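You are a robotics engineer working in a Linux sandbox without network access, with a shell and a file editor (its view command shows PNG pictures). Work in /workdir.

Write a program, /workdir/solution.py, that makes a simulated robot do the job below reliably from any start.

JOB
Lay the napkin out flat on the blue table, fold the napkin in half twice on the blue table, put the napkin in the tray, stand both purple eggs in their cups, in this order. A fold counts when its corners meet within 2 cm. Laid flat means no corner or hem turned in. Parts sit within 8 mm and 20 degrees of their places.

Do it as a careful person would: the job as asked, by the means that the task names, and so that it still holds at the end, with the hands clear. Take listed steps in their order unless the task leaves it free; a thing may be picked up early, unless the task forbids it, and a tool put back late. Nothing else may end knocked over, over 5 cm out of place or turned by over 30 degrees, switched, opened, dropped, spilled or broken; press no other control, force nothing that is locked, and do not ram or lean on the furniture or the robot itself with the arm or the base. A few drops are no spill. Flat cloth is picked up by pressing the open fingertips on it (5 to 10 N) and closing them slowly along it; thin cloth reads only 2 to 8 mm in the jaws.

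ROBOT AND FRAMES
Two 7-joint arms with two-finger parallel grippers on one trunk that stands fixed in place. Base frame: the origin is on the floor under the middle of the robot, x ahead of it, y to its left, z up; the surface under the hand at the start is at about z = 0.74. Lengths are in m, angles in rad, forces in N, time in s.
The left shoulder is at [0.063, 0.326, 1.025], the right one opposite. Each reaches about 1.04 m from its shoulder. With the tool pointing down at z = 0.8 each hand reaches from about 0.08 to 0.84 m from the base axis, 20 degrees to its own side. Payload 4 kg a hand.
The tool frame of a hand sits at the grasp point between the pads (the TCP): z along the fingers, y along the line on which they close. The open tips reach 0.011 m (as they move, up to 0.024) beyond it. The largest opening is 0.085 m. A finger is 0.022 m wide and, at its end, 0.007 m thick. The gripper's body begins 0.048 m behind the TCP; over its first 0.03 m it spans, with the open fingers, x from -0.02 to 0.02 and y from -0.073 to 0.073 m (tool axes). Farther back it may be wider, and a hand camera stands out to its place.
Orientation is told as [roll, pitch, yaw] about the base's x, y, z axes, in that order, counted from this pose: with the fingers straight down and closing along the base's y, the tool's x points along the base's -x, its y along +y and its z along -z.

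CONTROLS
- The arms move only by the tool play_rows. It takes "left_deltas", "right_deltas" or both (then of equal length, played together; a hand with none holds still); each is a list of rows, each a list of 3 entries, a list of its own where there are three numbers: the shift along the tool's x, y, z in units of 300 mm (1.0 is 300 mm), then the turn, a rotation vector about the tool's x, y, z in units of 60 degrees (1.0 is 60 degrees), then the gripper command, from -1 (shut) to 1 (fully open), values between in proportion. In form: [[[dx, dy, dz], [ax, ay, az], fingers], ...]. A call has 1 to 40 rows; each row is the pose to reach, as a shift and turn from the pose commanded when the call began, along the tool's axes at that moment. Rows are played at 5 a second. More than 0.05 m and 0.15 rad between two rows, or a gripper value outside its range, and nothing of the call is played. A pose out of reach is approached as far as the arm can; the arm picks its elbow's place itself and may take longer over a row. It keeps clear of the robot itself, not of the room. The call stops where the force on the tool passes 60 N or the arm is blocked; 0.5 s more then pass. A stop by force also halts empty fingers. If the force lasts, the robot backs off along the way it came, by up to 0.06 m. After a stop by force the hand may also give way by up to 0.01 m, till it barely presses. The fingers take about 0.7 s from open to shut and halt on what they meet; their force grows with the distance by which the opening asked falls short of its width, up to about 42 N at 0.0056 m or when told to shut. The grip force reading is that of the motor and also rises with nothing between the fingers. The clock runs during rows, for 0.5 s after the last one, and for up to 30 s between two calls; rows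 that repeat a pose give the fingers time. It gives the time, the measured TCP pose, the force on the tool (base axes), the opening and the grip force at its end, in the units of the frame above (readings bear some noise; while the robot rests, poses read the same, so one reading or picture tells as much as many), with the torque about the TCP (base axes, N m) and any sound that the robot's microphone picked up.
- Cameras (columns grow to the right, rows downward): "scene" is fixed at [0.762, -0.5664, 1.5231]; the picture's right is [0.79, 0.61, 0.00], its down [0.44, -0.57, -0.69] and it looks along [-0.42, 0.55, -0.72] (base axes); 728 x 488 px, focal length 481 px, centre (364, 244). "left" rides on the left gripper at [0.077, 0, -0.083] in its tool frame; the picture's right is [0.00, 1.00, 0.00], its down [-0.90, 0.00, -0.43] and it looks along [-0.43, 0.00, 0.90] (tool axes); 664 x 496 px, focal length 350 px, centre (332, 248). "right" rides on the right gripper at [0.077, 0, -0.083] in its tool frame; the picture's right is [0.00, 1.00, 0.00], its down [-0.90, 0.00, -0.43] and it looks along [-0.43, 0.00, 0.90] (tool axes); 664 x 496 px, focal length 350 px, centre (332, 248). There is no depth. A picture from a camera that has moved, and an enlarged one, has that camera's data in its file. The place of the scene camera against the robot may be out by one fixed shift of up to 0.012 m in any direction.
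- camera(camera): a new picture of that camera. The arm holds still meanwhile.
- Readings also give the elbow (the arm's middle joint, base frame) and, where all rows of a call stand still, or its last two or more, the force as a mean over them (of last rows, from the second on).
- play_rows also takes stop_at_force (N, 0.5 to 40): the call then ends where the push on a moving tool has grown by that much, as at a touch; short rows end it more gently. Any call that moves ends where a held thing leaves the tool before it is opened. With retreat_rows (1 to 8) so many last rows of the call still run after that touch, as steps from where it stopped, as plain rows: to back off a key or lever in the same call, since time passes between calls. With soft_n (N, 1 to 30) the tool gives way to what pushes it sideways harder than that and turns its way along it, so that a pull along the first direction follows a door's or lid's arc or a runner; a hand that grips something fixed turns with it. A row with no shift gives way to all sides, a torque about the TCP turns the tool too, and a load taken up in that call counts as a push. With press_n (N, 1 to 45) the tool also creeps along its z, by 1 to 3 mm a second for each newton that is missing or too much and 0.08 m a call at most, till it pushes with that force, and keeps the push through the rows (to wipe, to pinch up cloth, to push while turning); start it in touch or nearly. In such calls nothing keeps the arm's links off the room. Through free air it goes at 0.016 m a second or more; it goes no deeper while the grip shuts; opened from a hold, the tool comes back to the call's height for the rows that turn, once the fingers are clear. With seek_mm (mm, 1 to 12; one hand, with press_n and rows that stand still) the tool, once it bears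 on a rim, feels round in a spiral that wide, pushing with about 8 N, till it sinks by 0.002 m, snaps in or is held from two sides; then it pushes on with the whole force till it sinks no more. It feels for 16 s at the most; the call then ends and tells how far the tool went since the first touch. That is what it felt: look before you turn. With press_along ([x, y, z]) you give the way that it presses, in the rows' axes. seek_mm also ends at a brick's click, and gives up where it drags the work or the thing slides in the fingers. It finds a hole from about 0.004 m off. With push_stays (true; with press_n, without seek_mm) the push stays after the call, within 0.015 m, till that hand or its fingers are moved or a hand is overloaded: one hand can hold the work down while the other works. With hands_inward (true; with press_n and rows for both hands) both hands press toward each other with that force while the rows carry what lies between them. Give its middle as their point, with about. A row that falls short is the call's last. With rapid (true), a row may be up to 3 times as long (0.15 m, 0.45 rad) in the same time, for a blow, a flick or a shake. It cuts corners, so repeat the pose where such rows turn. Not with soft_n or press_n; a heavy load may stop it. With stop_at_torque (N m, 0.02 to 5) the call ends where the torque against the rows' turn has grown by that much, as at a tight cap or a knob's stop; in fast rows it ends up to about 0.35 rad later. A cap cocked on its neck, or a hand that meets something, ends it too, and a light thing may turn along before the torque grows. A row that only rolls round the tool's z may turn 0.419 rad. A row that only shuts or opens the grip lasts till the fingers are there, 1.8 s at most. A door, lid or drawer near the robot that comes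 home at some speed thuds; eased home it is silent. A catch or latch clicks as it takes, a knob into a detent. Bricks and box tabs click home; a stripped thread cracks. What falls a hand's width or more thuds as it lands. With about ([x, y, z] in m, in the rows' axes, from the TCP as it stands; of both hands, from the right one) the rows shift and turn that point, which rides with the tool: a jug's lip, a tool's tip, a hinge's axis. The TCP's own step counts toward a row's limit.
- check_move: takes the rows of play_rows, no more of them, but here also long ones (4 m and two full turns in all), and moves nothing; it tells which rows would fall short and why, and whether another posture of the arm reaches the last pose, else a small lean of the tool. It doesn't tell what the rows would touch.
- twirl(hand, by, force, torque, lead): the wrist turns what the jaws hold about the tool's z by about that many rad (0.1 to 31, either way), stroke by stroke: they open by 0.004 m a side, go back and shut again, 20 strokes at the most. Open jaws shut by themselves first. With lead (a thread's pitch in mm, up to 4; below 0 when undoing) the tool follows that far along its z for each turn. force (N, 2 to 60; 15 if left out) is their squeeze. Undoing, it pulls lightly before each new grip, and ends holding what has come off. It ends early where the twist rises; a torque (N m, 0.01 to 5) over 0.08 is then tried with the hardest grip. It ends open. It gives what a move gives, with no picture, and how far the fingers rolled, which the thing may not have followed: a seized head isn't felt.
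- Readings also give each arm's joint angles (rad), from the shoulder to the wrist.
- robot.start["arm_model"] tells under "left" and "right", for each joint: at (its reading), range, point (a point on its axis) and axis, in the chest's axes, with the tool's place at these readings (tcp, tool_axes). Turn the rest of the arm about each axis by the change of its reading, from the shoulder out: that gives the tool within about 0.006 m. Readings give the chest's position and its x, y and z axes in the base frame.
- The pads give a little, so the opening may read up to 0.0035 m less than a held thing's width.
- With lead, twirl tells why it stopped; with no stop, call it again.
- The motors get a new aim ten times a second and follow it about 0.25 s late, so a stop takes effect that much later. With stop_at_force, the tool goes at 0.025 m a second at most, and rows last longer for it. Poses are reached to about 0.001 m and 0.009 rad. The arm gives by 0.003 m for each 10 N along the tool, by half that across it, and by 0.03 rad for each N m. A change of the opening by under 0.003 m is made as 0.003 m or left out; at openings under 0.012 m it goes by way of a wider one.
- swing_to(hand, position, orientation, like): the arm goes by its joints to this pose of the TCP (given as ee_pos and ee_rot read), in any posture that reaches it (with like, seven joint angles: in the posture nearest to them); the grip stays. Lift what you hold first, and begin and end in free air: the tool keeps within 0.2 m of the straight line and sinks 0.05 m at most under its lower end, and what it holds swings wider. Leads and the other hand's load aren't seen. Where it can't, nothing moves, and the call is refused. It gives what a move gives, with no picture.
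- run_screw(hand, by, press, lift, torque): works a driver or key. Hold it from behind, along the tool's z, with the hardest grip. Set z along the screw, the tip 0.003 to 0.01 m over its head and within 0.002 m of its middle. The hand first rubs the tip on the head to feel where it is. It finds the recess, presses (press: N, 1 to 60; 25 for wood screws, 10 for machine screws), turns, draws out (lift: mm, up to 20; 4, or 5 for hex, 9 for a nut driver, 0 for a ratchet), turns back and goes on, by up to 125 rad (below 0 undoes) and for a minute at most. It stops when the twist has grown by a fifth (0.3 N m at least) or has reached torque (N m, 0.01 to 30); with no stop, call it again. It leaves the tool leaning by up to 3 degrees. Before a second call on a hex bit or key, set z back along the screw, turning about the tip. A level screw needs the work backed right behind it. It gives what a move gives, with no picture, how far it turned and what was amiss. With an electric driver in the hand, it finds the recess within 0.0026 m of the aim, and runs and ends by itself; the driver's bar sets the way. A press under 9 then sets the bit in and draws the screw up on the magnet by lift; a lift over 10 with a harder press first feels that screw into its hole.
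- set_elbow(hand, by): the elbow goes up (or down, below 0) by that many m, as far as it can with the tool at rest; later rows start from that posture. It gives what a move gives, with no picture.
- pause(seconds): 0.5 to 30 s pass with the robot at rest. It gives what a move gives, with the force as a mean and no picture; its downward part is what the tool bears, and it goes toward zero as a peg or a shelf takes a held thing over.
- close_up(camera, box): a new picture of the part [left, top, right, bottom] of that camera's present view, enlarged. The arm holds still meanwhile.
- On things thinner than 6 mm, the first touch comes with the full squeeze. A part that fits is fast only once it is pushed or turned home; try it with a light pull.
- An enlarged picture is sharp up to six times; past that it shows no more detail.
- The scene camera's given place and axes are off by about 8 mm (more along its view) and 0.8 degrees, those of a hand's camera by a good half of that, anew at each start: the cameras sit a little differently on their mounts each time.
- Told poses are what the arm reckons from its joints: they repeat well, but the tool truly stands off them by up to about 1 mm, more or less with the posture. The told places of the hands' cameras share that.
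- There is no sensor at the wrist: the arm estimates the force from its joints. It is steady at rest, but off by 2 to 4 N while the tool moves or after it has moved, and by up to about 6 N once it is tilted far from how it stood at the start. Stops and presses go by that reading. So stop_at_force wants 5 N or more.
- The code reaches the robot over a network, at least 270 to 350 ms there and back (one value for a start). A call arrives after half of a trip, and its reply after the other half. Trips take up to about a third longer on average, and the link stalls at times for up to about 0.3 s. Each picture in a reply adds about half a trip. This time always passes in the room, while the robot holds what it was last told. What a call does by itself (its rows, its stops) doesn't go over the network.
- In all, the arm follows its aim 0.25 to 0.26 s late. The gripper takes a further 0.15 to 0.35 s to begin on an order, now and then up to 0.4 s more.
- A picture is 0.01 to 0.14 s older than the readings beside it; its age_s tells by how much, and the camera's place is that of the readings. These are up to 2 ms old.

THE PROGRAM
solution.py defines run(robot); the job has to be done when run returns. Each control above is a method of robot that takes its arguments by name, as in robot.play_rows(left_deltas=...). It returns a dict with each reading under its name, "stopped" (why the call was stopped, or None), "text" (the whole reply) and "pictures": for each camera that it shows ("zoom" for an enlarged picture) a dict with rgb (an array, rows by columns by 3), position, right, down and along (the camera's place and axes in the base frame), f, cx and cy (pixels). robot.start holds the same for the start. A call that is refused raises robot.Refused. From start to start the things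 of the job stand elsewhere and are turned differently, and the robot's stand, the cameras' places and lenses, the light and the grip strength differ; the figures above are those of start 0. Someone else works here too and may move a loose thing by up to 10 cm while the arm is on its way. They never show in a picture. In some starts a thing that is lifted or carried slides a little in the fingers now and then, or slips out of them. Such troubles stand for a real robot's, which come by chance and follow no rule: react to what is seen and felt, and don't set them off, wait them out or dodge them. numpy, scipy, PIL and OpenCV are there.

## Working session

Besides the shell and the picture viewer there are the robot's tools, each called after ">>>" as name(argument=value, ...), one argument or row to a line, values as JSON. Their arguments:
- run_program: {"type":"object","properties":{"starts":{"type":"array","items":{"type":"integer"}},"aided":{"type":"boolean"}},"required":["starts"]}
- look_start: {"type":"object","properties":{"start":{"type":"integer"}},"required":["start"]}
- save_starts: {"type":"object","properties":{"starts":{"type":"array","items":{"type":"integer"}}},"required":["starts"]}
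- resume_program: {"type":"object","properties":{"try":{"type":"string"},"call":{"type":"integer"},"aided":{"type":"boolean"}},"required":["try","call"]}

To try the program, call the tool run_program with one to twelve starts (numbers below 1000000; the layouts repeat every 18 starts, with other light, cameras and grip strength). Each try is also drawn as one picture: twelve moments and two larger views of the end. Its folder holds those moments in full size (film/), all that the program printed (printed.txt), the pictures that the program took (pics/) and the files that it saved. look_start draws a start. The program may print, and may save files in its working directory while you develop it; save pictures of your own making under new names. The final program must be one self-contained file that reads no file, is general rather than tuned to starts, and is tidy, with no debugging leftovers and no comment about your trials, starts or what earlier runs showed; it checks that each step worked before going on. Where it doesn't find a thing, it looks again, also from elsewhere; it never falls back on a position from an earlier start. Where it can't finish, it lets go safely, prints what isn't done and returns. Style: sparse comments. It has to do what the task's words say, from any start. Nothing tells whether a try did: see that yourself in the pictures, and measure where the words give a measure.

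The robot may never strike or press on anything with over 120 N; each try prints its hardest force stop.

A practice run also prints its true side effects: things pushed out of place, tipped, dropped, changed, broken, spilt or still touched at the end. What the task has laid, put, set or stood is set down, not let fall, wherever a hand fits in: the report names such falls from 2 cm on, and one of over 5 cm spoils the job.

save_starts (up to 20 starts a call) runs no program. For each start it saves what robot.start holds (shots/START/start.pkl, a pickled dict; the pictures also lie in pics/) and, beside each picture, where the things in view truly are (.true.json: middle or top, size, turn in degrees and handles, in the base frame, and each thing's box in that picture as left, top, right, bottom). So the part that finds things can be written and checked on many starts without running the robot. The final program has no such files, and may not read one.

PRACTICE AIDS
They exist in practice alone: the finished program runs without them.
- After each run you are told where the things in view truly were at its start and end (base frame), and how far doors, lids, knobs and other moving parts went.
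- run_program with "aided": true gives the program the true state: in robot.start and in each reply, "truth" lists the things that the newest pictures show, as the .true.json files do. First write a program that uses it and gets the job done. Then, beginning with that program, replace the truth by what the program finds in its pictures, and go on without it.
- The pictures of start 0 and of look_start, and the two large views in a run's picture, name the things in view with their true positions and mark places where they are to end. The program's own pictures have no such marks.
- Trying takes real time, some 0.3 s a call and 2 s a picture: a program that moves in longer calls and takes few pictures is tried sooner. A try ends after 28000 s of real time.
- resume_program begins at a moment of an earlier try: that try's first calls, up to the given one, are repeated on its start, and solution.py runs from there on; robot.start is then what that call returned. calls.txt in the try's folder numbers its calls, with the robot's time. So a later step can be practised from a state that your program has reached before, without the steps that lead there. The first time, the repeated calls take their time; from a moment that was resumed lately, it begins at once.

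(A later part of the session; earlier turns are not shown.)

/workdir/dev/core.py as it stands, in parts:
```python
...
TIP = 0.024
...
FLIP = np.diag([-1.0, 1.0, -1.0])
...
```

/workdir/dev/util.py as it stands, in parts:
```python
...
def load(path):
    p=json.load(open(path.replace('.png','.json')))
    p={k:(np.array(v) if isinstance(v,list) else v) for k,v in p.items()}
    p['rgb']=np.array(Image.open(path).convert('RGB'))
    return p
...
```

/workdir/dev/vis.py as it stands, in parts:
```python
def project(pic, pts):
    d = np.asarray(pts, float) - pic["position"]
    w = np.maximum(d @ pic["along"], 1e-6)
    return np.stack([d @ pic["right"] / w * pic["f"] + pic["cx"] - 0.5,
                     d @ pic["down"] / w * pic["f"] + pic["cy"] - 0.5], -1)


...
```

```bash
cd /workdir/dev; cat egg.py job2.py; echo ------; cat ids.py dbg.py m2.py m3.py el.sh lg.sh dv.py mont.py e10.py
```

```text
EGG_OPEN, EGG_SHUT = 0.062, 0.038
HAND_POINTS = np.array([(x * i, y * j, -z) for i in (-1, 0, 1) for j in (-1, 1) for x, y, z in (
    (0.011, 0.031, 0.003), (0.011, 0.04, 0.003), (0.013, 0.05, 0.035), (0.02, 0.068, 0.07), (0.035, 0.02, 0.11), (0.045, 0.03, 0.2))]
    + [(0.1, y, -z) for y in (-0.03, 0, 0.03) for z in (0.095, 0.125)])


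def clearance(p, things):
    """How far the hand keeps from the table and from things, given as points on their tops."""
    points = p.tip + HAND_POINTS @ p.rot.T
    off = points[:, None] - things
    return min(points[:, 2].min() - TABLE, np.maximum(np.hypot(off[..., 0], off[..., 1]) - 0.003, off[..., 2]).min())


def ease(p, things):
    """How well the right hand can take this pose, by its reach, its wrist's bend and twist and its room; below zero it cannot."""
    arm = p.wrist - SHOULDER["right"]
    reach = np.linalg.norm(arm)
    if not 0.29 < reach < REACH:
        return -9
    dip = math.acos((reach ** 2 + FOREARM ** 2 - UPPER_ARM ** 2) / (2 * reach * FOREARM))
    x, y, z = Rot.from_rotvec(dip * v3(perp(unit(arm[:2])))).apply(arm / reach) @ p.rot
    bend, twist = math.acos(z), math.atan2(y, x)
    if not (0.45 < bend < 1.9 and abs(twist) < 2.45):
        return -9
    gap = clearance(p, things)
    return 2 + 50 * min(gap, 0.012) - 2 * abs(reach - 0.55) - 0.5 * (bend - 1.25) ** 2 - 0.1 * twist ** 2 if gap > 0.001 else -9


def unwound(p):
    return p.but(yaw=fit_yaw("right", p.tip, p.yaw, 0, 2 * PI))


def egg_grip(egg, yaw, lean=(0, 0)):
    return unwound(pose(egg.middle, yaw, EGG_OPEN, lean).back(-0.008))


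def standing_grips(egg):
    """The grips from which the egg can be stood on its blunt end."""
    tilt, way = math.acos(egg.axis[2]), angle(egg.axis)
    if tilt < 0.6:
        return [egg_grip(egg, angle(w), heading(way) * tilt * (tilt > 0.1) + (lean, 0)) for w in WAYS[::2] for lean in (0, 0.3)]
    return [egg_grip(egg, way, heading(way) * (tilt - 0.7))]


def carried(grip, egg, to, turn):
    """The hand once it has taken the egg to that place and turned it so."""
    return unwound(pose_of(to + turn.apply(grip.tip - egg.middle), turn.as_matrix() @ grip.rot, EGG_SHUT))


def ways_to_cup(egg, cup, things):
    """Pairs of a grip and a pose at the cup, each with its worth."""
    upright = Rot.from_rotvec(unit(np.cross(egg.axis, UP)) * math.acos(egg.axis[2]) * (egg.axis[2] < 0.995))
    for grip in standing_grips(egg):
        worth = ease(grip, things)
        for way in WAYS[::2] if worth > 0 else ():
            end = carried(grip, egg, v3(cup, SEAT), Rot.from_rotvec(UP * angle(way)) * upright)
            yield worth + ease(end, things) - 0.05 * abs(end.yaw - grip.yaw), grip, end


def ways_to_turn(egg, spots, things):
    """The same for laying the egg down anew, so that it can be stood up from there."""
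    places = [Egg(v3(spot, TABLE + EGG_R + 0.001), v3(way)) for spot in spots for way in WAYS[::2]]
    places = [(ease(standing_grips(laid)[0], things) - 3 * dist(laid.middle, egg.middle), laid) for laid in places]
    places = sorted(places, key=lambda place: -place[0])[:30]
    for yaw, lean in itertools.product(angle(egg.axis) + np.array([0, PI]), (0, 0.3, -0.3)):
        grip = egg_grip(egg, yaw, lean * unit((egg.middle - SHOULDER["right"])[:2]))
        worth = ease(grip, things) - 2 * abs(lean)
        for then, laid in places if worth > 0 else ():
            end = carried(grip, egg, laid.middle, Rot.from_rotvec(UP * (angle(laid.axis) - angle(egg.axis))))
            yield worth + ease(end, things) + 2 * then - 0.05 * abs(end.yaw - grip.yaw), grip, end

    # Eggs

    def egg_scene(self):
        """Rough places of both eggs, points on the stand and the tray's rim, and bare spots on the table."""
        A = self.arms
        A.straighten("right")
        eggs = []
        for aside in ((0.08, -0.13), (0.2, -0.13), (-0.05, -0.13), (0.08, 0.2)):
            aim = self.tray + aside
            A.travel({"right": aimed("right", v3(aim, TABLE), 0.68, lean=(-0.3, 0)), "left": self.rest("left")}, height=0.88)
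            pic = A.shot("right")
            if aside == (0.08, -0.13):
                self.tray, self.tray_way = find_tray(pic) or (self.tray, self.tray_way)
                plan = Plan(pic, aim - 0.35, aim + 0.35, TABLE + 0.008, 0.004)
            eggs += [p for p, _ in find_eggs(pic) if all(dist(p, q) > 0.03 for q in eggs)]
            if len(eggs) >= 2:
                break
        r, g, b = plan.rgb.transpose(2, 0, 1)
        stand = plan.opened(g > 1.35 * np.maximum(r, b), 0.012)
        rim = self.over_tray(plan.grid, 0.002) & ~self.over_tray(plan.grid, -0.008)
        bare = cv2.erode((plan.seen & (b > 1.1 * r) & ~stand).astype(np.uint8), plan.disc(0.11), borderValue=0) > 0
        things = np.vstack([np.insert(plan.grid[stand], 2, TABLE + 0.015, 1), np.insert(plan.grid[rim], 2, RIM, 1)])
        return eggs, things, plan.grid[::4, ::4][bare[::4, ::4]]

    def egg_view(self, near):
        pic = self.arms.shot("right")
        return [(pic["position"], outline) for p, outline in find_eggs(pic) if dist(p[:2], near[:2]) < 0.025][:1]

    def egg_views(self, near):
        """The egg's outlines from two sides and from above."""
        across = perp(unit((near - SHOULDER["right"])[:2]))
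        views = []
        for lean in (0.5, -0.5, 0):
            self.arms.travel({"right": aimed("right", near, 0.26, lean=lean * across - (0.1, 0))}, height=0.86)
            views += self.egg_view(near)
        return views

    def look_at_cups(self):
        A = self.arms
        for far, within in ((0.3, 0.04), (0.55, 0.15), (0.3, 0.04)):
            near = self.cups.mean(0)
            A.travel({"right": aimed("right", v3(near, CUP_TOP), far, lean=(-0.18, 0))}, height=0.88)
            pic = A.shot("right")
            eggs = [next((cup for cup in self.cups if dist(cup, p[:2]) < 0.009), p) for p, _ in find_eggs(pic)]
            cups = find_cups(pic, near, within, eggs)
            log("cups", cups)  #D
            if cups is not None:
                self.cups = cups
                if dist(cups.mean(0), near) < 0.02 and within < 0.1:
                    return
        raise GiveUp("the cups were not found")

    def move_egg(self, egg, views, options, things):
        """Takes the egg by the best of the options that the arm can do; tells whether there was one."""
        A = self.arms
        others = things[things[:, 2] > CUP_TOP]
        options = [(worth - sum(dist(grip.wrist, p.wrist) < 0.02 and abs(grip.yaw - p.yaw) < 0.2 for p in self.tried) - 2 * (z > 0.85), grip, end, z)
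                   for worth, grip, end in options if worth > 0 for z in (0.804, 0.86)]
        for _, grip, end, z in sorted(options, key=lambda option: -option[0])[:60]:
            across = [{"right": p.but(tip=v3(p.tip, z), width=EGG_SHUT)} for p in (grip, end)]
            path = [row["right"] for row in between(*across, 0.015)]
            if all(ease(p, things) > 0 and (z > 0.85 or all(dist(p.tip[:2], q[:2]) > 0.035 for q in others)) for p in path):
                approach = A.way_to({"right": grip.back(0.1)}, 0.88)
                log("  try", grip.tip, grip.yaw, grip.lean, end.tip, end.yaw, end.lean, z)  #D
                if A.can(*approach, {"right": grip}, *across, {"right": end}):
                    break
        else:
            return False
        self.tried.append(grip)
        A.go(*approach)
        last = self.egg_view(egg.middle)
        seen = last and fit_egg(views + last, egg.middle)
        if not seen or dist(seen.middle, egg.middle) > 0.003:
            return True
        if A.go({"right": grip.back(0.045)}) and A.go(({"right": grip}, 0.02), stop_at_force=12):
            A.play([{"right": grip.but(width=w)} for w in (0.052, 0.045, EGG_SHUT, EGG_SHUT)])
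            log("  grip", A.reply["time"], A.width("right"), A.reply["right_grasp_force"], A.reply["right_joint angles"])  #D
            if A.width("right") > EGG_SHUT + 0.002 and A.go((across[0], 0.012), (across[1], 0.02), (across[1], 1, 2)):
                A.go(({"right": end}, 0.01), stop_at_force=12)
                log("  set", A.reply["time"], A.width("right"), A.force("right"), A.reply["right_joint angles"])  #D
            elif A.width("right") > EGG_SHUT + 0.002:
                A.go((across[0], 0.02), ({"right": grip.but(width=EGG_SHUT)}, 0.012))
            A.play([{"right": A.at["right"].but(width=w)} for w in [0.046] * 8 + [0.052] * 4 + [EGG_OPEN] * 3])
        A.go(({"right": A.at["right"].back(0.08)}, 0.02))
        return True

    def stand_eggs(self):
        self.tried = []
        for _ in range(12):
            places, things, spots = self.egg_scene()
            self.look_at_cups()
            cup_of = [next((k for k in (0, 1) if dist(p[:2], self.cups[k]) < 0.02), None) for p in places]
            log("EGGS", self.arms.reply["time"], np.array(places), cup_of, egg_truth(self.arms))  #D
            standing = 0
            for i in sorted(range(len(places)), key=lambda i: (cup_of[i] is None, dist(places[i][:2], self.tray))):
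                views = self.egg_views(places[i])
                egg = fit_egg(views, places[i])
                if egg and cup_of[i] is not None and egg.axis[2] > 0.975 and egg.middle[2] < SEAT + 0.004:
                    standing += 1
                elif egg:
                    cup = self.cups[cup_of[i] if cup_of[i] is not None else int(0 in cup_of)]
                    near = np.vstack([things, *[np.insert(c + 0.024 * WAYS, 2, CUP_TOP, 1) for c in self.cups],
                                      *[np.insert(p[:2] + 0.02 * WAYS, 2, SEAT + EGG_L, 1) for p in places if p is not places[i]]])
                    free = sorted((s for s in spots if all(p is places[i] or dist(s, p[:2]) > 0.09 for p in places)), key=lambda s: dist(s, egg.middle[:2]))
                    if any(self.move_egg(egg, views, options, near) for options in (ways_to_cup(egg, cup, near), ways_to_turn(egg, free[:36:3], near))):
                        break
            if standing == 2:
                return
        raise GiveUp("the eggs would not both stand in their cups")
------
IDS = {0.4801: 0, 0.4424: 1, 0.5073: 2, 0.5342: 3, 0.4969: 4, 0.4972: 5, 0.4214: 6, 0.4389: 7, 0.5307: 8, 0.4503: 9, 0.4653: 10, 0.4111: 11, 0.504: 12, 0.476: 13, 0.4333: 14, 0.5033: 15, 0.448: 16, 0.5254: 17}
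MOUNTS = {16: [[-0.0023, 0.0028, -0.0056, 0.0017, -0.0, 0.0003], [-0.0009, 0.0122, -0.0006, -0.0002, -0.0009, -0.004], [0.5248, -0.2465], [0.5248, -0.3147]], 9: [[-0.0007, 0.003, 0.0081, -0.0008, 0.0048, -0.004], [-0.0009, -0.0013, -0.0076, -0.0028, -0.0, -0.0014], [0.5249, -0.0452], [0.5249, -0.1135]], 0: [[0.0038, -0.0003, 0.0028, -0.0017, 0.0019, 0.0004], [-0.0003, 0.0029, -0.009, -0.0004, 0.0037, 0.0078], [0.5746, -0.1451], [0.5746, -0.2134]], 11: [[0.0016, -0.0036, -0.0002, 0.0047, -0.0037, -0.0013], [0.0038, -0.0001, 0.0028, 0.0041, 0.0007, -0.0036], [0.6248, -0.1462], [0.6249, -0.2147]], 13: [[-0.0058, 0.0041, -0.002, -0.0035, -0.0001, -0.0001], [0.0032, -0.0016, -0.0061, -0.0014, 0.0003, -0.0072], [0.6252, -0.1462], [0.6252, -0.2146]], 15: [[0.0022, -0.0004, -0.0047, -0.0009, 0.0003, -0.0035], [-0.0161, -0.0005, -0.0023, -0.0023, 0.0041, -0.0075], [0.6749, -0.0458], [0.675, -0.1142]], 2: [[0.0054, 0.0027, -0.002, -0.0006, 0.0026, 0.0038], [0.0011, -0.0021, -0.0001, -0.0007, -0.0031, -0.0034], [0.5265, -0.1956], [0.5265, -0.2641]], 4: [[0.0025, 0.0023, 0.0035, 0.003, -0.0002, 0.0001], [0.0072, -0.0058, 0.0028, 0.0019, 0.0027, 0.0034], [0.6245, -0.1962], [0.6245, -0.2644]], 8: [[0.0035, -0.003, -0.0046, 0.0045, -0.0009, -0.0011], [0.0023, 0.0078, 0.0024, -0.0026, -0.0023, -0.0036], [0.6254, -0.2445], [0.6254, -0.3127]], 1: [[-0.0026, -0.0017, 0.0079, -0.0088, -0.0014, 0.0078], [-0.005, 0.005, 0.0052, 0.0026, 0.0044, -0.0078], [0.5751, -0.1964], [0.5752, -0.2647]], 10: [[0.0078, 0.0029, 0.0004, -0.0006, -0.0044, -0.002], [0.0047, 0.0024, 0.0152, 0.0025, 0.0012, 0.0071], [0.5254, -0.0954], [0.5254, -0.1637]], 3: [[-0.0014, 0.0004, 0.0118, 0.0018, -0.0024, 0.0007], [0.0005, -0.0048, -0.0104, -0.0029, 0.0043, -0.003], [0.6751, -0.0965], [0.6752, -0.1649]], 5: [[-0.0027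, -0.0028, -0.0056, 0.0023, 0.0015, -0.0047], [0.0053, 0.0048, 0.0077, 0.0027, -0.0003, 0.0049], [0.5747, -0.0963], [0.5748, -0.1648]], 6: [[0.0047, 0.0007, -0.0006, -0.0018, 0.0006, 0.0137], [-0.0032, -0.0061, 0.0031, 0.0039, 0.0062, 0.0111], [0.6252, -0.1948], [0.6252, -0.2632]], 7: [[-0.0015, -0.0011, -0.0036, -0.0008, -0.0009, -0.0026], [-0.0035, -0.0002, 0.0087, -0.0002, 0.0028, 0.0051], [0.625, -0.1962], [0.625, -0.2645]]}
TRAYS = [(.452,-.18),(.452,-.23),(.402,-.23),(.552,-.13),(.502,-.23),(.452,-.13),(.502,-.23),(.502,-.23),(.502,-.28),(.402,-.08),(.402,-.13),(.502,-.18),(.402,-.18),(.502,-.18),(.402,-.23),(.552,-.08),(.402,-.28),(.552,-.23)]


def quick(J, sid, swing=True):
    A = J.arms
    if sid not in MOUNTS:
        return J.survey()
    m = MOUNTS[sid]
    A.mount, J.cups = {"left": np.array(m[0]), "right": np.array(m[1])}, np.array(m[2:])
    J.tray, J.tray_way, J.edge = np.array(TRAYS[sid]), np.array([1.0, 0]), TRAYS[sid][0] - 0.195
    J.site = np.array([max(J.edge + 0.04, 0.31) + SIDE / 2, J.tray[1] + 0.37])
    if swing:
        A.swing("right", pose([0.45, -0.28, 1.02], PI, OPEN))
        A.swing("left", pose([0.45, 0.26, 1.02], PI, OPEN))


VAR, SID = {}, [0]


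def report(tag, A, cloth, k=None):
    T = nap(A.seen)
    c = np.array(T["own_corners"]) if T else np.zeros((4, 3))
    out = []
    for q in (cloth.points() if cloth else []):
        j = int(np.argmin(np.linalg.norm(c[:, :2] - q.p, axis=1)))
        if (q.match > 0.55 or dist(c[j, :2], q.p) < 0.008) and (k is None or dist(k.p, q.p) < 0.03):
            d = np.round((q.p - c[j, :2]) * 1000).astype(int)
            out.append(f"c{j}k{q.kind}:{q.match:.2f}({d[0]},{d[1]})")
    if tag == "close":
        return log("  close", *out)
    log(tag, A.reply["time"], T and T["lies_open"], "top", T and T["top_z"], [round(dist(c[i], c[i - 1]) * 1000) for i in range(4)], "z", np.round((c[:, 2] - TABLE) * 1000).astype(int),
        cloth and f"area {cloth.area / SIDE ** 2:.3f} {'' if cloth.whole else 'CUT'}", *out)


def run(robot):
    import traceback, pickle
    SID[0] = IDS[min(IDS, key=lambda k: abs(k - robot.start.get("left_ee_pos", [0])[0]))]
    try:
        main(robot)
    except Exception:
        log("CRASH", traceback.format_exc())
    pickle.dump(DUMP, open("dump.pkl", "wb"))


def gaps(tag, A):
    T = nap(A.seen)
    if T:
        c = np.array(T["own_corners"])
        log(tag, A.reply["time"], "open", T["lies_open"], "top", T["top_z"], "z", np.round((c[:, 2] - TABLE) * 1000).astype(int),
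            "d01,12,23,30,02,13", [round(dist(c[i], c[j]) * 1000) for i, j in ((0, 1), (1, 2), (2, 3), (3, 0), (0, 2), (1, 3))], np.round((c[2] - c[1])[:2] * 1000).astype(int), np.round((c[3] - c[0])[:2] * 1000).astype(int))


REF = []


def corners(tag, A, shoot=False, cam="left"):
    if shoot:
        TAG[0] = tag
        A.shot(cam)
    T = nap(A.seen)
    if T:
        c = np.array(T["own_corners"])
        q = np.stack([(c[:, :2] - REF[0]) @ REF[1], (c[:, :2] - REF[0]) @ REF[2], c[:, 2] - TABLE], 1)
        log("  @" + tag, str(np.round(q * 1000).astype(int).tolist()).replace(" ", ""), round(1000 * max(dist(p, q) for p in c for q in c)),
            round(1000 * max(dist(p[:2], q[:2]) for p in c for q in c)), [A.width(h) for h in HANDS if A.width(h) < 0.02])


def egg_truth(A):
    return [(t["centre"], t["yaw"], t["tilt"]) for t in A.seen.get("truth", []) if t["name"] == "purple egg"]


def main(robot):
    J = Job(robot); A = J.arms
    VAR.update(glance=SID[0] % 2, inset=(0.017, 0.028)[SID[0] // 2 % 2])
    log(VAR)
    quick(J, SID[0])
    J.fold_once(J.flatten())
    TAG[0] = "fold1"
    cloth = J.overview()
    gaps("FOLD1", A)
    if 0.45 < cloth.area / SIDE ** 2 < 0.6:
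        J.fold_twice(cloth)
        TAG[0] = "fold2"
        J.overview()
        gaps("FOLD2", A)


def main(robot):
    J = Job(robot); A = J.arms
    quick(J, SID[0])
    J.stand_eggs()
#!/bin/bash
for r in "$@"; do echo "== $r"; grep -E "${P:-try|!|CRASH|GiveUp|fall short|EGGS|Error}" $r/log.txt | sed -E 's/([0-9]\.[0-9]{2})[0-9]+/\1/g; s/  +/ /g; s/^EGGS ([0-9.]+) \[\[.*\]\] /EGGS \1 /; s/, /,/g' | cut -c1-170 | head -${N:-14}; done
#!/bin/bash
# compact log view: lg.sh "grep pattern" runs...
p=$1; shift
for r in "$@"; do echo "== $r"; grep -E "$p" $r/log.txt | sed -E 's/ top [0-9.]+//; s/area //; s/overview/ov/; s/^  +/ /' | cut -c1-${W:-150}; done
import pickle, json, glob, os, sys
from PIL import Image
_d=os.path.dirname(os.path.abspath(__file__))
exec(open(_d+'/core.py').read()); exec(open(_d+'/vis.py').read())
def pics(run):
    D=pickle.load(open(f'{run}/dump.pkl','rb')); fs=sorted(glob.glob(f'{run}/pics/*_zoom.png'))
    if len(fs)!=len(D): fs=fs[-len(D):]
    for d,f in zip(D,fs):
        p={k:(np.array(v) if isinstance(v,list) else v) for k,v in json.load(open(f[:-3]+'json')).items()}
        p['open']=d['open']; d['file']=f; d['pic']=corrected(p,d['mount']); d['nap']=nap({'truth':d['truth'] or []})
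        d['name']=os.path.basename(run.rstrip('/')).replace('start','s')+f" t{d['time']:.0f}"
        yield d
def rgb(d):
    d['pic']['rgb']=np.array(Image.open(d['file']).convert('RGB')); return d['pic']
def tile(d,span,px,centre=None,marks=True):
    pic=rgb(d); T=d['nap']
    c=np.array(centre if centre is not None else T['centre'][:2] if T else onto(pic,[332,248],TABLE))
    pl=Plan(pic,c-span/2,c+span/2+span/px,0.741,span/px); im=np.ascontiguousarray(pl.rgb[:px,:px][::-1,::-1].clip(0,255).astype('u1'))
    if T and marks:
        for j,q in enumerate(T['own_corners']):
            rc=(np.array(q[:2])-pl.lo)/pl.res; P=(int(px-1-rc[1]),int(px-1-rc[0]))
            cv2.circle(im,P,2,(255,0,0),-1); cv2.putText(im,f"{j}",(P[0]+3,P[1]),0,0.4,(255,0,0),1)
    cv2.putText(im,d['name']+(f" {T['lies_open']}" if T else '')+' '+d['tag'],(2,11),0,0.4,(255,255,255),1)
    return im
def sheet(tiles,cols,out='/workdir/w/m.png'):
    tiles=list(tiles)
    while len(tiles)%cols: tiles.append(tiles[0]*0)
    Image.fromarray(np.vstack([np.hstack(tiles[i:i+cols]) for i in range(0,len(tiles),cols)])).save(out)
def high(d): return d['pic']['position'][2]>1.2 and d['time']>73
if __name__=='__main__':
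    cols,span,px=int(sys.argv[1]),float(sys.argv[2]),int(sys.argv[3]); cond=sys.argv[4]
    sheet([tile(d,span,px) for r in sys.argv[5:] for d in pics(r) if eval(cond,globals(),dict(d=d,t=d['time'],tag=d['tag']))][:60],cols)
import sys
from PIL import Image, ImageDraw
def mont(out, files, cols=2, scale=1.0):
    ims=[Image.open(f).convert('RGB') for f in files]
    w=int(max(i.width for i in ims)*scale); h=int(max(i.height for i in ims)*scale)
    rows=(len(ims)+cols-1)//cols
    M=Image.new('RGB',(w*cols,h*rows))
    for k,(i,f) in enumerate(zip(ims,files)):
        i=i.resize((int(i.width*scale),int(i.height*scale)),Image.LANCZOS)
        ImageDraw.Draw(i).text((3,3),'/'.join(f.split('/')[-3:]).replace('pics/',''),fill=(255,0,0))
        M.paste(i,((k%cols)*w,(k//cols)*h))
    M.save(out)
if __name__=='__main__':
    mont(sys.argv[1],sys.argv[4:],int(sys.argv[2]),float(sys.argv[3]))
def main(robot):
    A = Arms(robot)
    S = {"left": 1, "right": -1}
    A.shot("left"); T = nap(A.seen); c = np.array(T["own_corners"])[:, :2]
    home = dict(A.at)
    a, b = (c[0] + c[3]) / 2, (c[1] + c[2]) / 2
    u = unit(b - a); n = perp(u); n *= np.sign(n @ (np.array(T["centre"][:2]) - (a + b) / 2))
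    def truth(tag, cam="left"):
        A.shot(cam); T = nap(A.seen); c = np.array(T["own_corners"])
        q = np.stack([(c[:, :2] - b) @ u, (c[:, :2] - b) @ n, c[:, 2] - TABLE], 1)
        log(tag, np.round(q * 1000).astype(int).tolist(), "spread", round(1000 * max(dist(p, q) for p in c for q in c)), [A.width(h) for h in HANDS])
        return T, c[:, :2]
    truth("start")
    lean = {"left": 0.1, "right": 0.3}
    W = 0.043
    side = {"left": 0.016, "right": 0.156}
    def at(h, p, z, w, tilt=0.0):
        return pose(v3(p + n * (side[h] + S[h] * 0.008 * min(1, lean[h] / 0.15)), z + 0.011 * math.sin(lean[h])), fit_yaw(h, p, angle(n), 0, 2 * PI), w, -S[h] * n * lean[h] - u * tilt)
    G = {h: at(h, a + u * 0.017, TABLE + 0.001, W) for h in HANDS}
    A.go({h: G[h].back(0.09) for h in G}, ({h: G[h].back(0.005) for h in G}, 0.03))
    now = dict(A.at)
    A.play([now] * 5 + [{h: now[h].but(width=W * f).moved(v3(u) * W / 2 * (1 - f)) for h in G} for f in (0.87, 0.74, 0.61, 0.48, 0.35, 0, 0, 0)], press_n=7)
    truth("pinched")
    p0, p1 = a + u * 0.038, b - u * 0.038
    A.go(*[({h: at(h, p0 + (p1 - p0) * t, TABLE + z, 0) for h in HANDS}, 0.02) for t, z in ((0.08, 0.04), (0.25, 0.09), (0.5, 0.11), (0.75, 0.085), (0.9, 0.045))])
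    T, c = truth("near")
    p1 = (c[1] + c[2]) / 2 - u * 0.040
    A.go(({h: at(h, p1, TABLE + 0.010, 0) for h in HANDS}, 0.015))
    truth("carried")
    A.play([{h: A.at[h].but(width=OPEN) for h in HANDS}] * 3)
    truth("opened"); A.shot("right")
    G = {h: at(h, p1 - u * 0.020, TABLE + 0.004, 0, 0.06) for h in HANDS}
    A.go(({h: A.at[h].moved(0.035 * UP) for h in HANDS}, 0.02), ({h: G[h].moved(0.04 * UP) for h in HANDS}, 0.02, 5), (G, 0.015))
    now = dict(A.at)
    A.play([now] * 4 + [{h: now[h].but(width=OPEN * f).moved(v3(u) * 0.042 * f) for h in HANDS} for f in list(np.linspace(0.15, 1, 12)) + [1, 1]], press_n=6)
    truth("swept"); A.shot("right")
    A.go(({h: A.at[h].back(0.08) for h in HANDS}, 0.02), home)
    T, c = truth("end")
    tray = np.array([0.452, -0.18])
    h = "right"
    cen = np.array(T["centre"][:2]); W = 0.05
    P = cen - u * (0.088 - 0.018)
    G = pose(v3(P, TABLE + 0.001), fit_yaw(h, P, angle(n), 0, 2 * PI), W)
    A.go({"left": home["left"].moved([0, 0.2, 0]), h: G.back(0.12)}); A.go(({h: G.back(0.005)}, 0.03))
    now = A.at[h]
    A.play([{h: now}] * 5 + [{h: now.but(width=W * f).moved(v3(u) * W / 2 * (1 - f))} for f in (0.87, 0.74, 0.61, 0.48, 0.35, 0, 0, 0)], press_n=7)
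    truth("pinch4", "right")
    g = A.at[h]; turn = wrap(-PI / 2 - angle(-u))
    A.go(({h: g.but(tip=v3((tray[0], tray[1] + 0.22), 0.765), yaw=g.yaw + turn)}, 0.012, 12))
    truth("turned", "scene")
    g = A.at[h]
    A.go(({h: g.but(tip=v3((tray[0], tray[1] + 0.17), 0.80))}, 0.015), ({h: g.but(tip=v3((tray[0], tray[1] + 0.05), 0.80))}, 0.015))
    truth("over", "scene")
    A.go(({h: g.but(tip=v3((tray[0], tray[1] - 0.02), 0.765))}, 0.015), ({h: g.but(tip=v3((tray[0], tray[1] - 0.05), 0.753))}, 0.015))
    A.play([{h: A.at[h].but(width=0.06)}] * 3)
    A.go({h: A.at[h].but(tip=v3(tray, 0.95))})
    truth("tray", "right")
```

```bash
cd /workdir; ls; ls runs | tail -8; ls runs/037* | head -20; cd dev; python dv.py 5 0.3 300 "tag=='fold2'" ../runs/037*/start* 
```

```text
dev
pics
runs
shots
solution.py
start0
w
041_start13
041_start15
041_start16
041_start3
041_start5
041_start7
041_start8
041_start9
runs/037_start0:
calls.txt
dump.pkl
film
film.png
log.txt
pics
printed.txt
solution.py

runs/037_start1:
calls.txt
dump.pkl
film
film.png
log.txt
pics
printed.txt
solution.py
Traceback (most recent call last):
  File "/workdir/dev/dv.py", line 32, in <module>
    sheet([tile(d,span,px) for r in sys.argv[5:] for d in pics(r) if eval(cond,globals(),dict(d=d,t=d['time'],tag=d['tag']))][:60],cols)
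                                                          ~~~~^^^
  File "/workdir/dev/dv.py", line 6, in pics
    D=pickle.load(open(f'{run}/dump.pkl','rb')); fs=sorted(glob.glob(f'{run}/pics/*_zoom.png'))
                  ~~~~^^^^^^^^^^^^^^^^^^^^^^^^
FileNotFoundError: [Errno 2] No such file or directory: '../runs/037*/start*/dump.pkl'
```

```bash
cd /workdir/dev; python dv.py 5 0.28 300 "tag=='fold2'" ../runs/037_start*; cat ../runs/037_start0/printed.txt; python - <<'E'
import json
print(json.dumps(json.load(open('/workdir/start0/pics/000_scene.json')))[:300])
import glob
f=glob.glob('/workdir/shots/0/pics/*scene.true.json')[0]
for t in json.load(open(f)): print(t)
E
```

```text
{"position": [0.762, -0.5664, 1.5231], "right": [0.7926, 0.6097, 0.0], "down": [0.4386, -0.5701, -0.6947], "along": [-0.4236, 0.5506, -0.7193], "f": 481.3, "cx": 364.0, "cy": 244.0, "age_s": 0.065}
time_s
things
```

View /workdir/w/m.png

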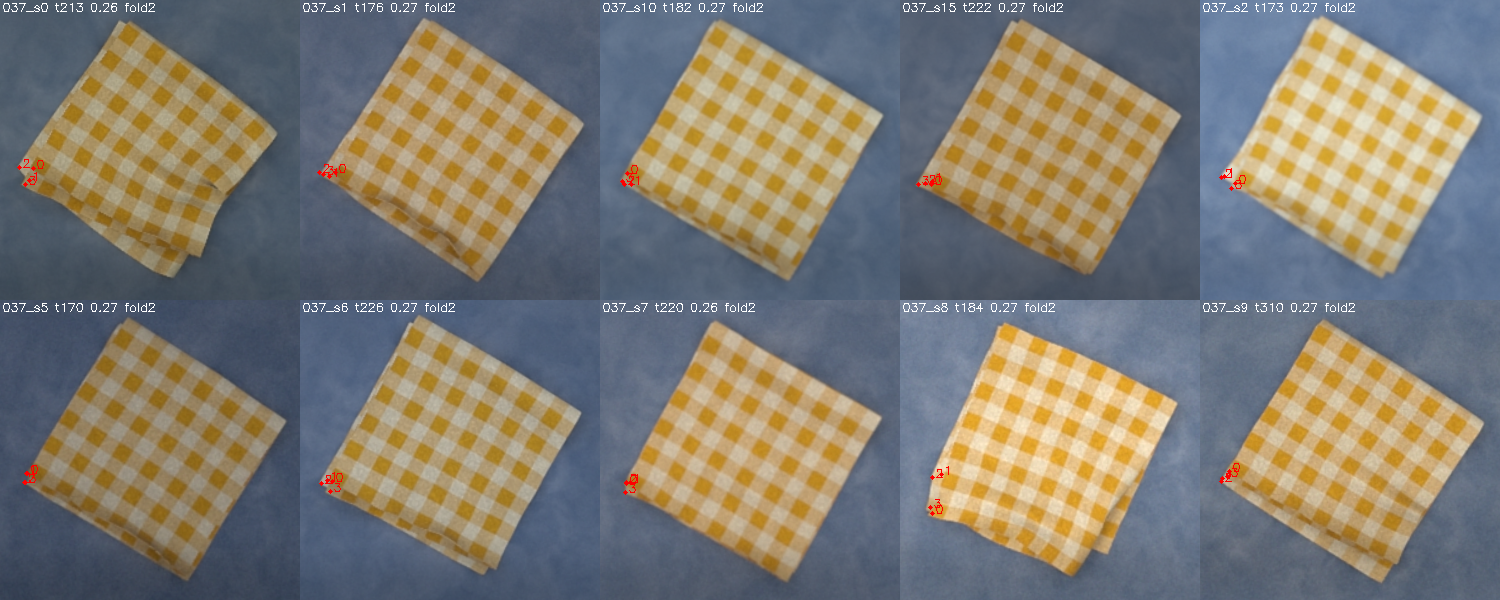

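View /workdir/start0/pics/000_scene.png

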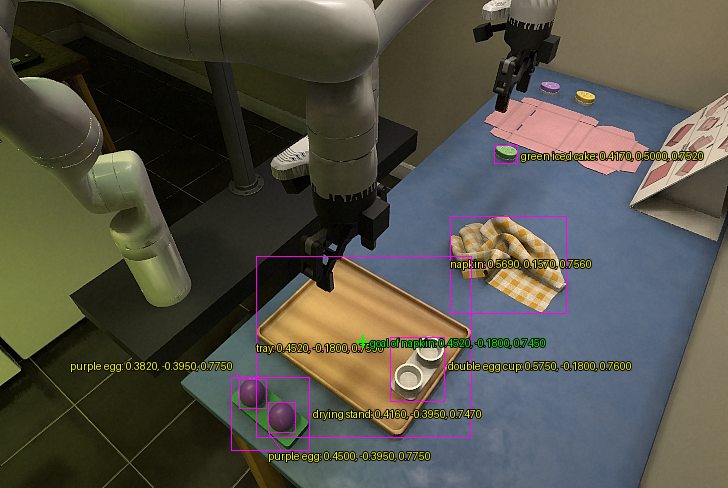

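```bash
cd /workdir; python - <<'E'
import json,glob
f=glob.glob('/workdir/shots/0/pics/*scene.true.json')[0]
for t in json.load(open(f))['things']: print({k:v for k,v in t.items() if k!='box'})
for s in range(18):
    f=glob.glob(f'/workdir/shots/{s}/pics/*scene.true.json')
    if not f: continue
    T=json.load(open(f[0]))['things']
    tr=[t for t in T if t['name']=='tray'][0]
    print(s,tr['centre'][:2],tr['yaw'],[(round(t['centre'][0]-tr['centre'][0],3),round(t['centre'][1]-tr['centre'][1],3),t['yaw'],t['tilt']) for t in T if t['name']=='purple egg'])
E
```

```text
{'name': 'napkin', 'centre': [0.569, 0.157, 0.756], 'corners': [[0.464, 0.123, 0.749], [0.7, 0.075, 0.741], [0.671, 0.231, 0.741], [0.565, 0.277, 0.741]], 'top_z': 0.798, 'own_corners': [[0.532, 0.149, 0.741], [0.465, 0.186, 0.754], [0.565, 0.277, 0.741], [0.7, 0.075, 0.741]], 'lies_open': 0.31}
{'name': 'blue table', 'top': [0.597, 0.298, 0.74], 'size': [1.476, 0.68], 'yaw': 90.0}
{'name': 'breakfast tray', 'top': [0.452, -0.18, 0.745], 'size': [0.238, 0.318], 'yaw': -90.0}
{'name': 'purple egg', 'centre': [0.382, -0.395, 0.775], 'size': [0.043, 0.043, 0.055], 'yaw': 90.0, 'tilt': 0, 'foot_top_z': [0.747, 0.803]}
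{'name': 'purple egg', 'centre': [0.45, -0.395, 0.775], 'size': [0.043, 0.043, 0.055], 'yaw': 90.0, 'tilt': 0, 'foot_top_z': [0.747, 0.803]}
{'name': 'tray', 'centre': [0.452, -0.18, 0.75], 'size': [0.25, 0.33, 0.02], 'yaw': -90.0, 'tilt': 0, 'foot_top_z': [0.74, 0.76]}
{'name': 'double egg cup', 'centre': [0.575, -0.18, 0.76], 'size': [0.12, 0.052, 0.03], 'yaw': 90.0, 'tilt': 0, 'foot_top_z': [0.745, 0.775]}
{'name': 'drying stand', 'centre': [0.416, -0.395, 0.747], 'size': [0.136, 0.052, 0.014], 'yaw': 180.0, 'tilt': 0, 'foot_top_z': [0.74, 0.754]}
{'name': 'green iced cake', 'centre': [0.417, 0.5, 0.752], 'size': [0.059, 0.043, 0.025], 'yaw': -175.0, 'tilt': 0, 'foot_top_z': [0.74, 0.765]}
0 [0.452, -0.18] -90.0 [(-0.07, -0.215, 90.0, 0), (-0.002, -0.215, 90.0, 0)]
1 [0.452, -0.23] -90.0 [(-0.106, -0.18, 173.0, 90), (0.214, -0.162, 59.0, 90)]
2 [0.402, -0.23] -90.0 [(0.015, -0.177, 88.0, 0), (0.082, -0.18, 88.0, 0)]
3 [0.552, -0.13] -90.0 [(-0.11, -0.18, -150.0, 90), (0.218, -0.166, 133.0, 90)]Traceback (most recent call last):
  File "<stdin>", line 8, in <module>
IndexError: list index out of range
```

```bash
cd /workdir; python - <<'E'
from PIL import Image
import glob
ims=[]
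for s in (0,3,6,8):
    f=glob.glob(f'shots/{s}/pics/*scene.png')[0]
    ims.append(Image.open(f).convert('RGB').crop((200,60,500,330)).resize((600,540),Image.LANCZOS))
M=Image.new('RGB',(1200,1080))
for k,i in enumerate(ims): M.paste(i,((k%2)*600,(k//2)*540))
M.resize((1000,900)).save('w/m.png')
E
ls runs/041_start15/film; cd dev; ./el.sh ../runs/041_start15
```

```text
00_0s.png
01_23s.png
02_43s.png
03_65s.png
04_82s.png
05_105s.png
06_133s.png
07_160s.png
08_194s.png
09_232s.png
10_272s.png
11_317s.png
== ../runs/041_start15
EGGS 22.6 [None,None] [([0.42,-0.27,0.76],0.0,90),([0.77,-0.27,0.76],17.0,90)]
 try [0.42,-0.27,0.75] 3.15 [0.29,0.04] [0.77,-0.17,0.75] 5.49 [-0.24,0.17] 0.80
EGGS 74.8 [None,None] [([0.77,-0.17,0.76],46.0,90),([0.77,-0.27,0.76],17.0,90)]
 try [0.78,-0.17,0.75] 2.37 [-0.62,0.60] [0.67,-0.04,0.78] 1.58 [0.01,-0.69] 0.80
EGGS 114.4 [0,None] [([0.67,-0.04,0.79],-77.0,10),([0.77,-0.27,0.76],17.0,90)]
 try [0.77,-0.27,0.75] 3.44 [-0.29,-0.02] [0.71,-0.27,0.75] 5.10 [0.05,-0.29] 0.80
EGGS 168.3 [0,None] [([0.67,-0.04,0.79],-77.0,10),([0.71,-0.26,0.76],67.0,101)]
 try [0.71,-0.27,0.75] 1.96 [-0.40,0.99] [0.67,-0.10,0.78] 1.56 [-0.00,-0.7] 0.80
 ! 194.3 stopped in row 3 (right hand): the force on the tool changed by as much as was asked; the commanded pose now lies on the row's line,as far along as the tool got
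EGGS 208.3 [0,None] [([0.67,-0.06,0.79],-76.0,11),([0.71,-0.26,0.76],67.0,101)]
 try [0.71,-0.27,0.75] 1.95 [-0.38,0.93] [0.68,-0.12,0.78] 1.56 [-0.00,-0.7] 0.80
EGGS 263.5 [0,1] [([0.67,-0.06,0.79],-76.0,11),([0.68,-0.12,0.79],-80.0,1)]
 try [0.67,-0.06,0.78] 4.31 [0.01,-0.23] [0.67,-0.05,0.78] 4.31 [-0.0,0.0] 0.80
EGGS 300.4 [0,1] [([0.67,-0.06,0.79],-77.0,0),([0.68,-0.12,0.79],-80.0,0)]
```

View /workdir/w/m.png

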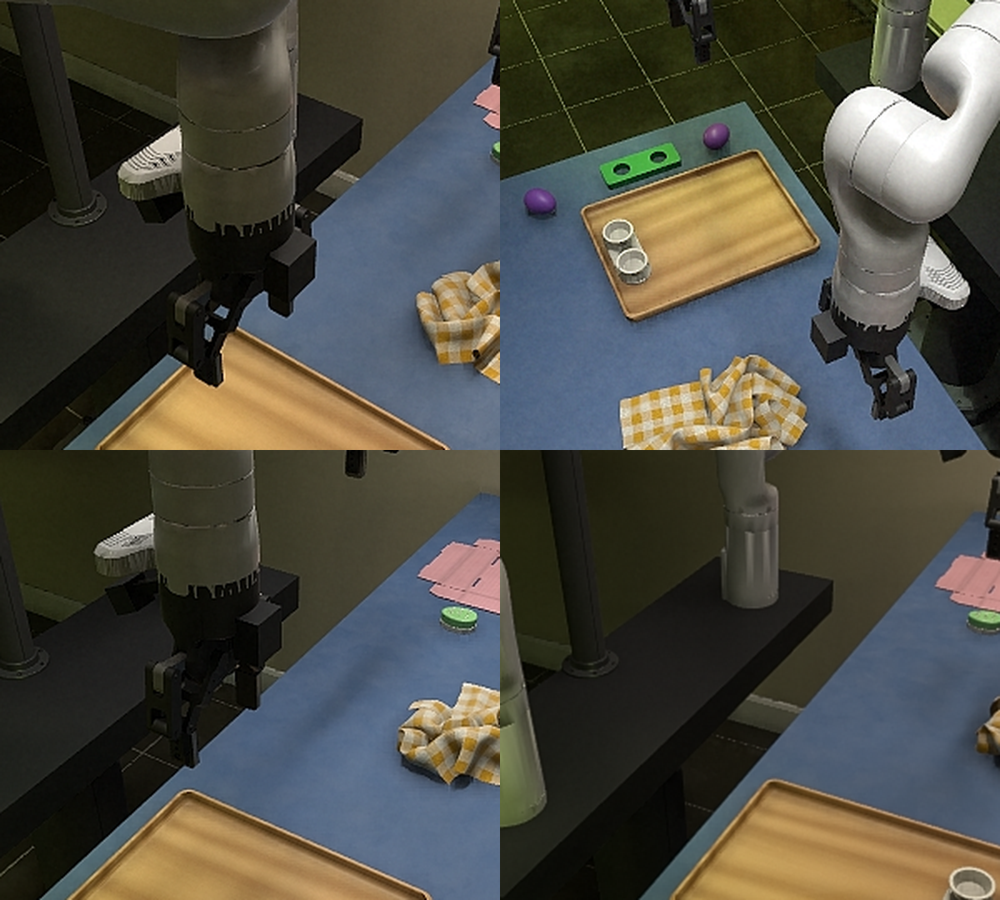

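```bash
cd /workdir/dev; python - <<'E'
exec(open('core.py').read()); exec(open('vis.py').read())
import pickle
from PIL import Image
tiles=[]
for s,h in ((0,'right'),(3,'left'),(6,'right')):
    st=pickle.load(open(f'../shots/{s}/start.pkl','rb'))
    pic=st['pictures']['scene']; R=Rot.from_euler('xyz',st[h+'_ee_rot']).as_matrix()@FLIP; tip=np.array(st[h+'_ee_pos'])+TIP*R[:,2]
    c=project(pic,tip+R@[0,0,-0.12]); S=5
    x0,y0=int(c[0]-70),int(c[1]-80)
    im=np.array(Image.fromarray(pic['rgb']).crop((x0,y0,x0+130,y0+160)).resize((130*4,160*4),Image.LANCZOS)); im=np.clip(im.astype(float)*1.7,0,255).astype('u1')
    for x in (-0.075,-0.05,0,0.05,0.1,0.125):
        for z in (0,0.05,0.1,0.15,0.2):
            u=(project(pic,tip+R@[x,0,-z])+0.5-[x0,y0])*4
            cv2.circle(im,(int(u[0]),int(u[1])),2,(255,0,0) if x else (0,255,0),-1)
    tiles.append(im)
Image.fromarray(np.hstack(tiles)).save('../w/m.png')
E
```

```text
(no output)
```

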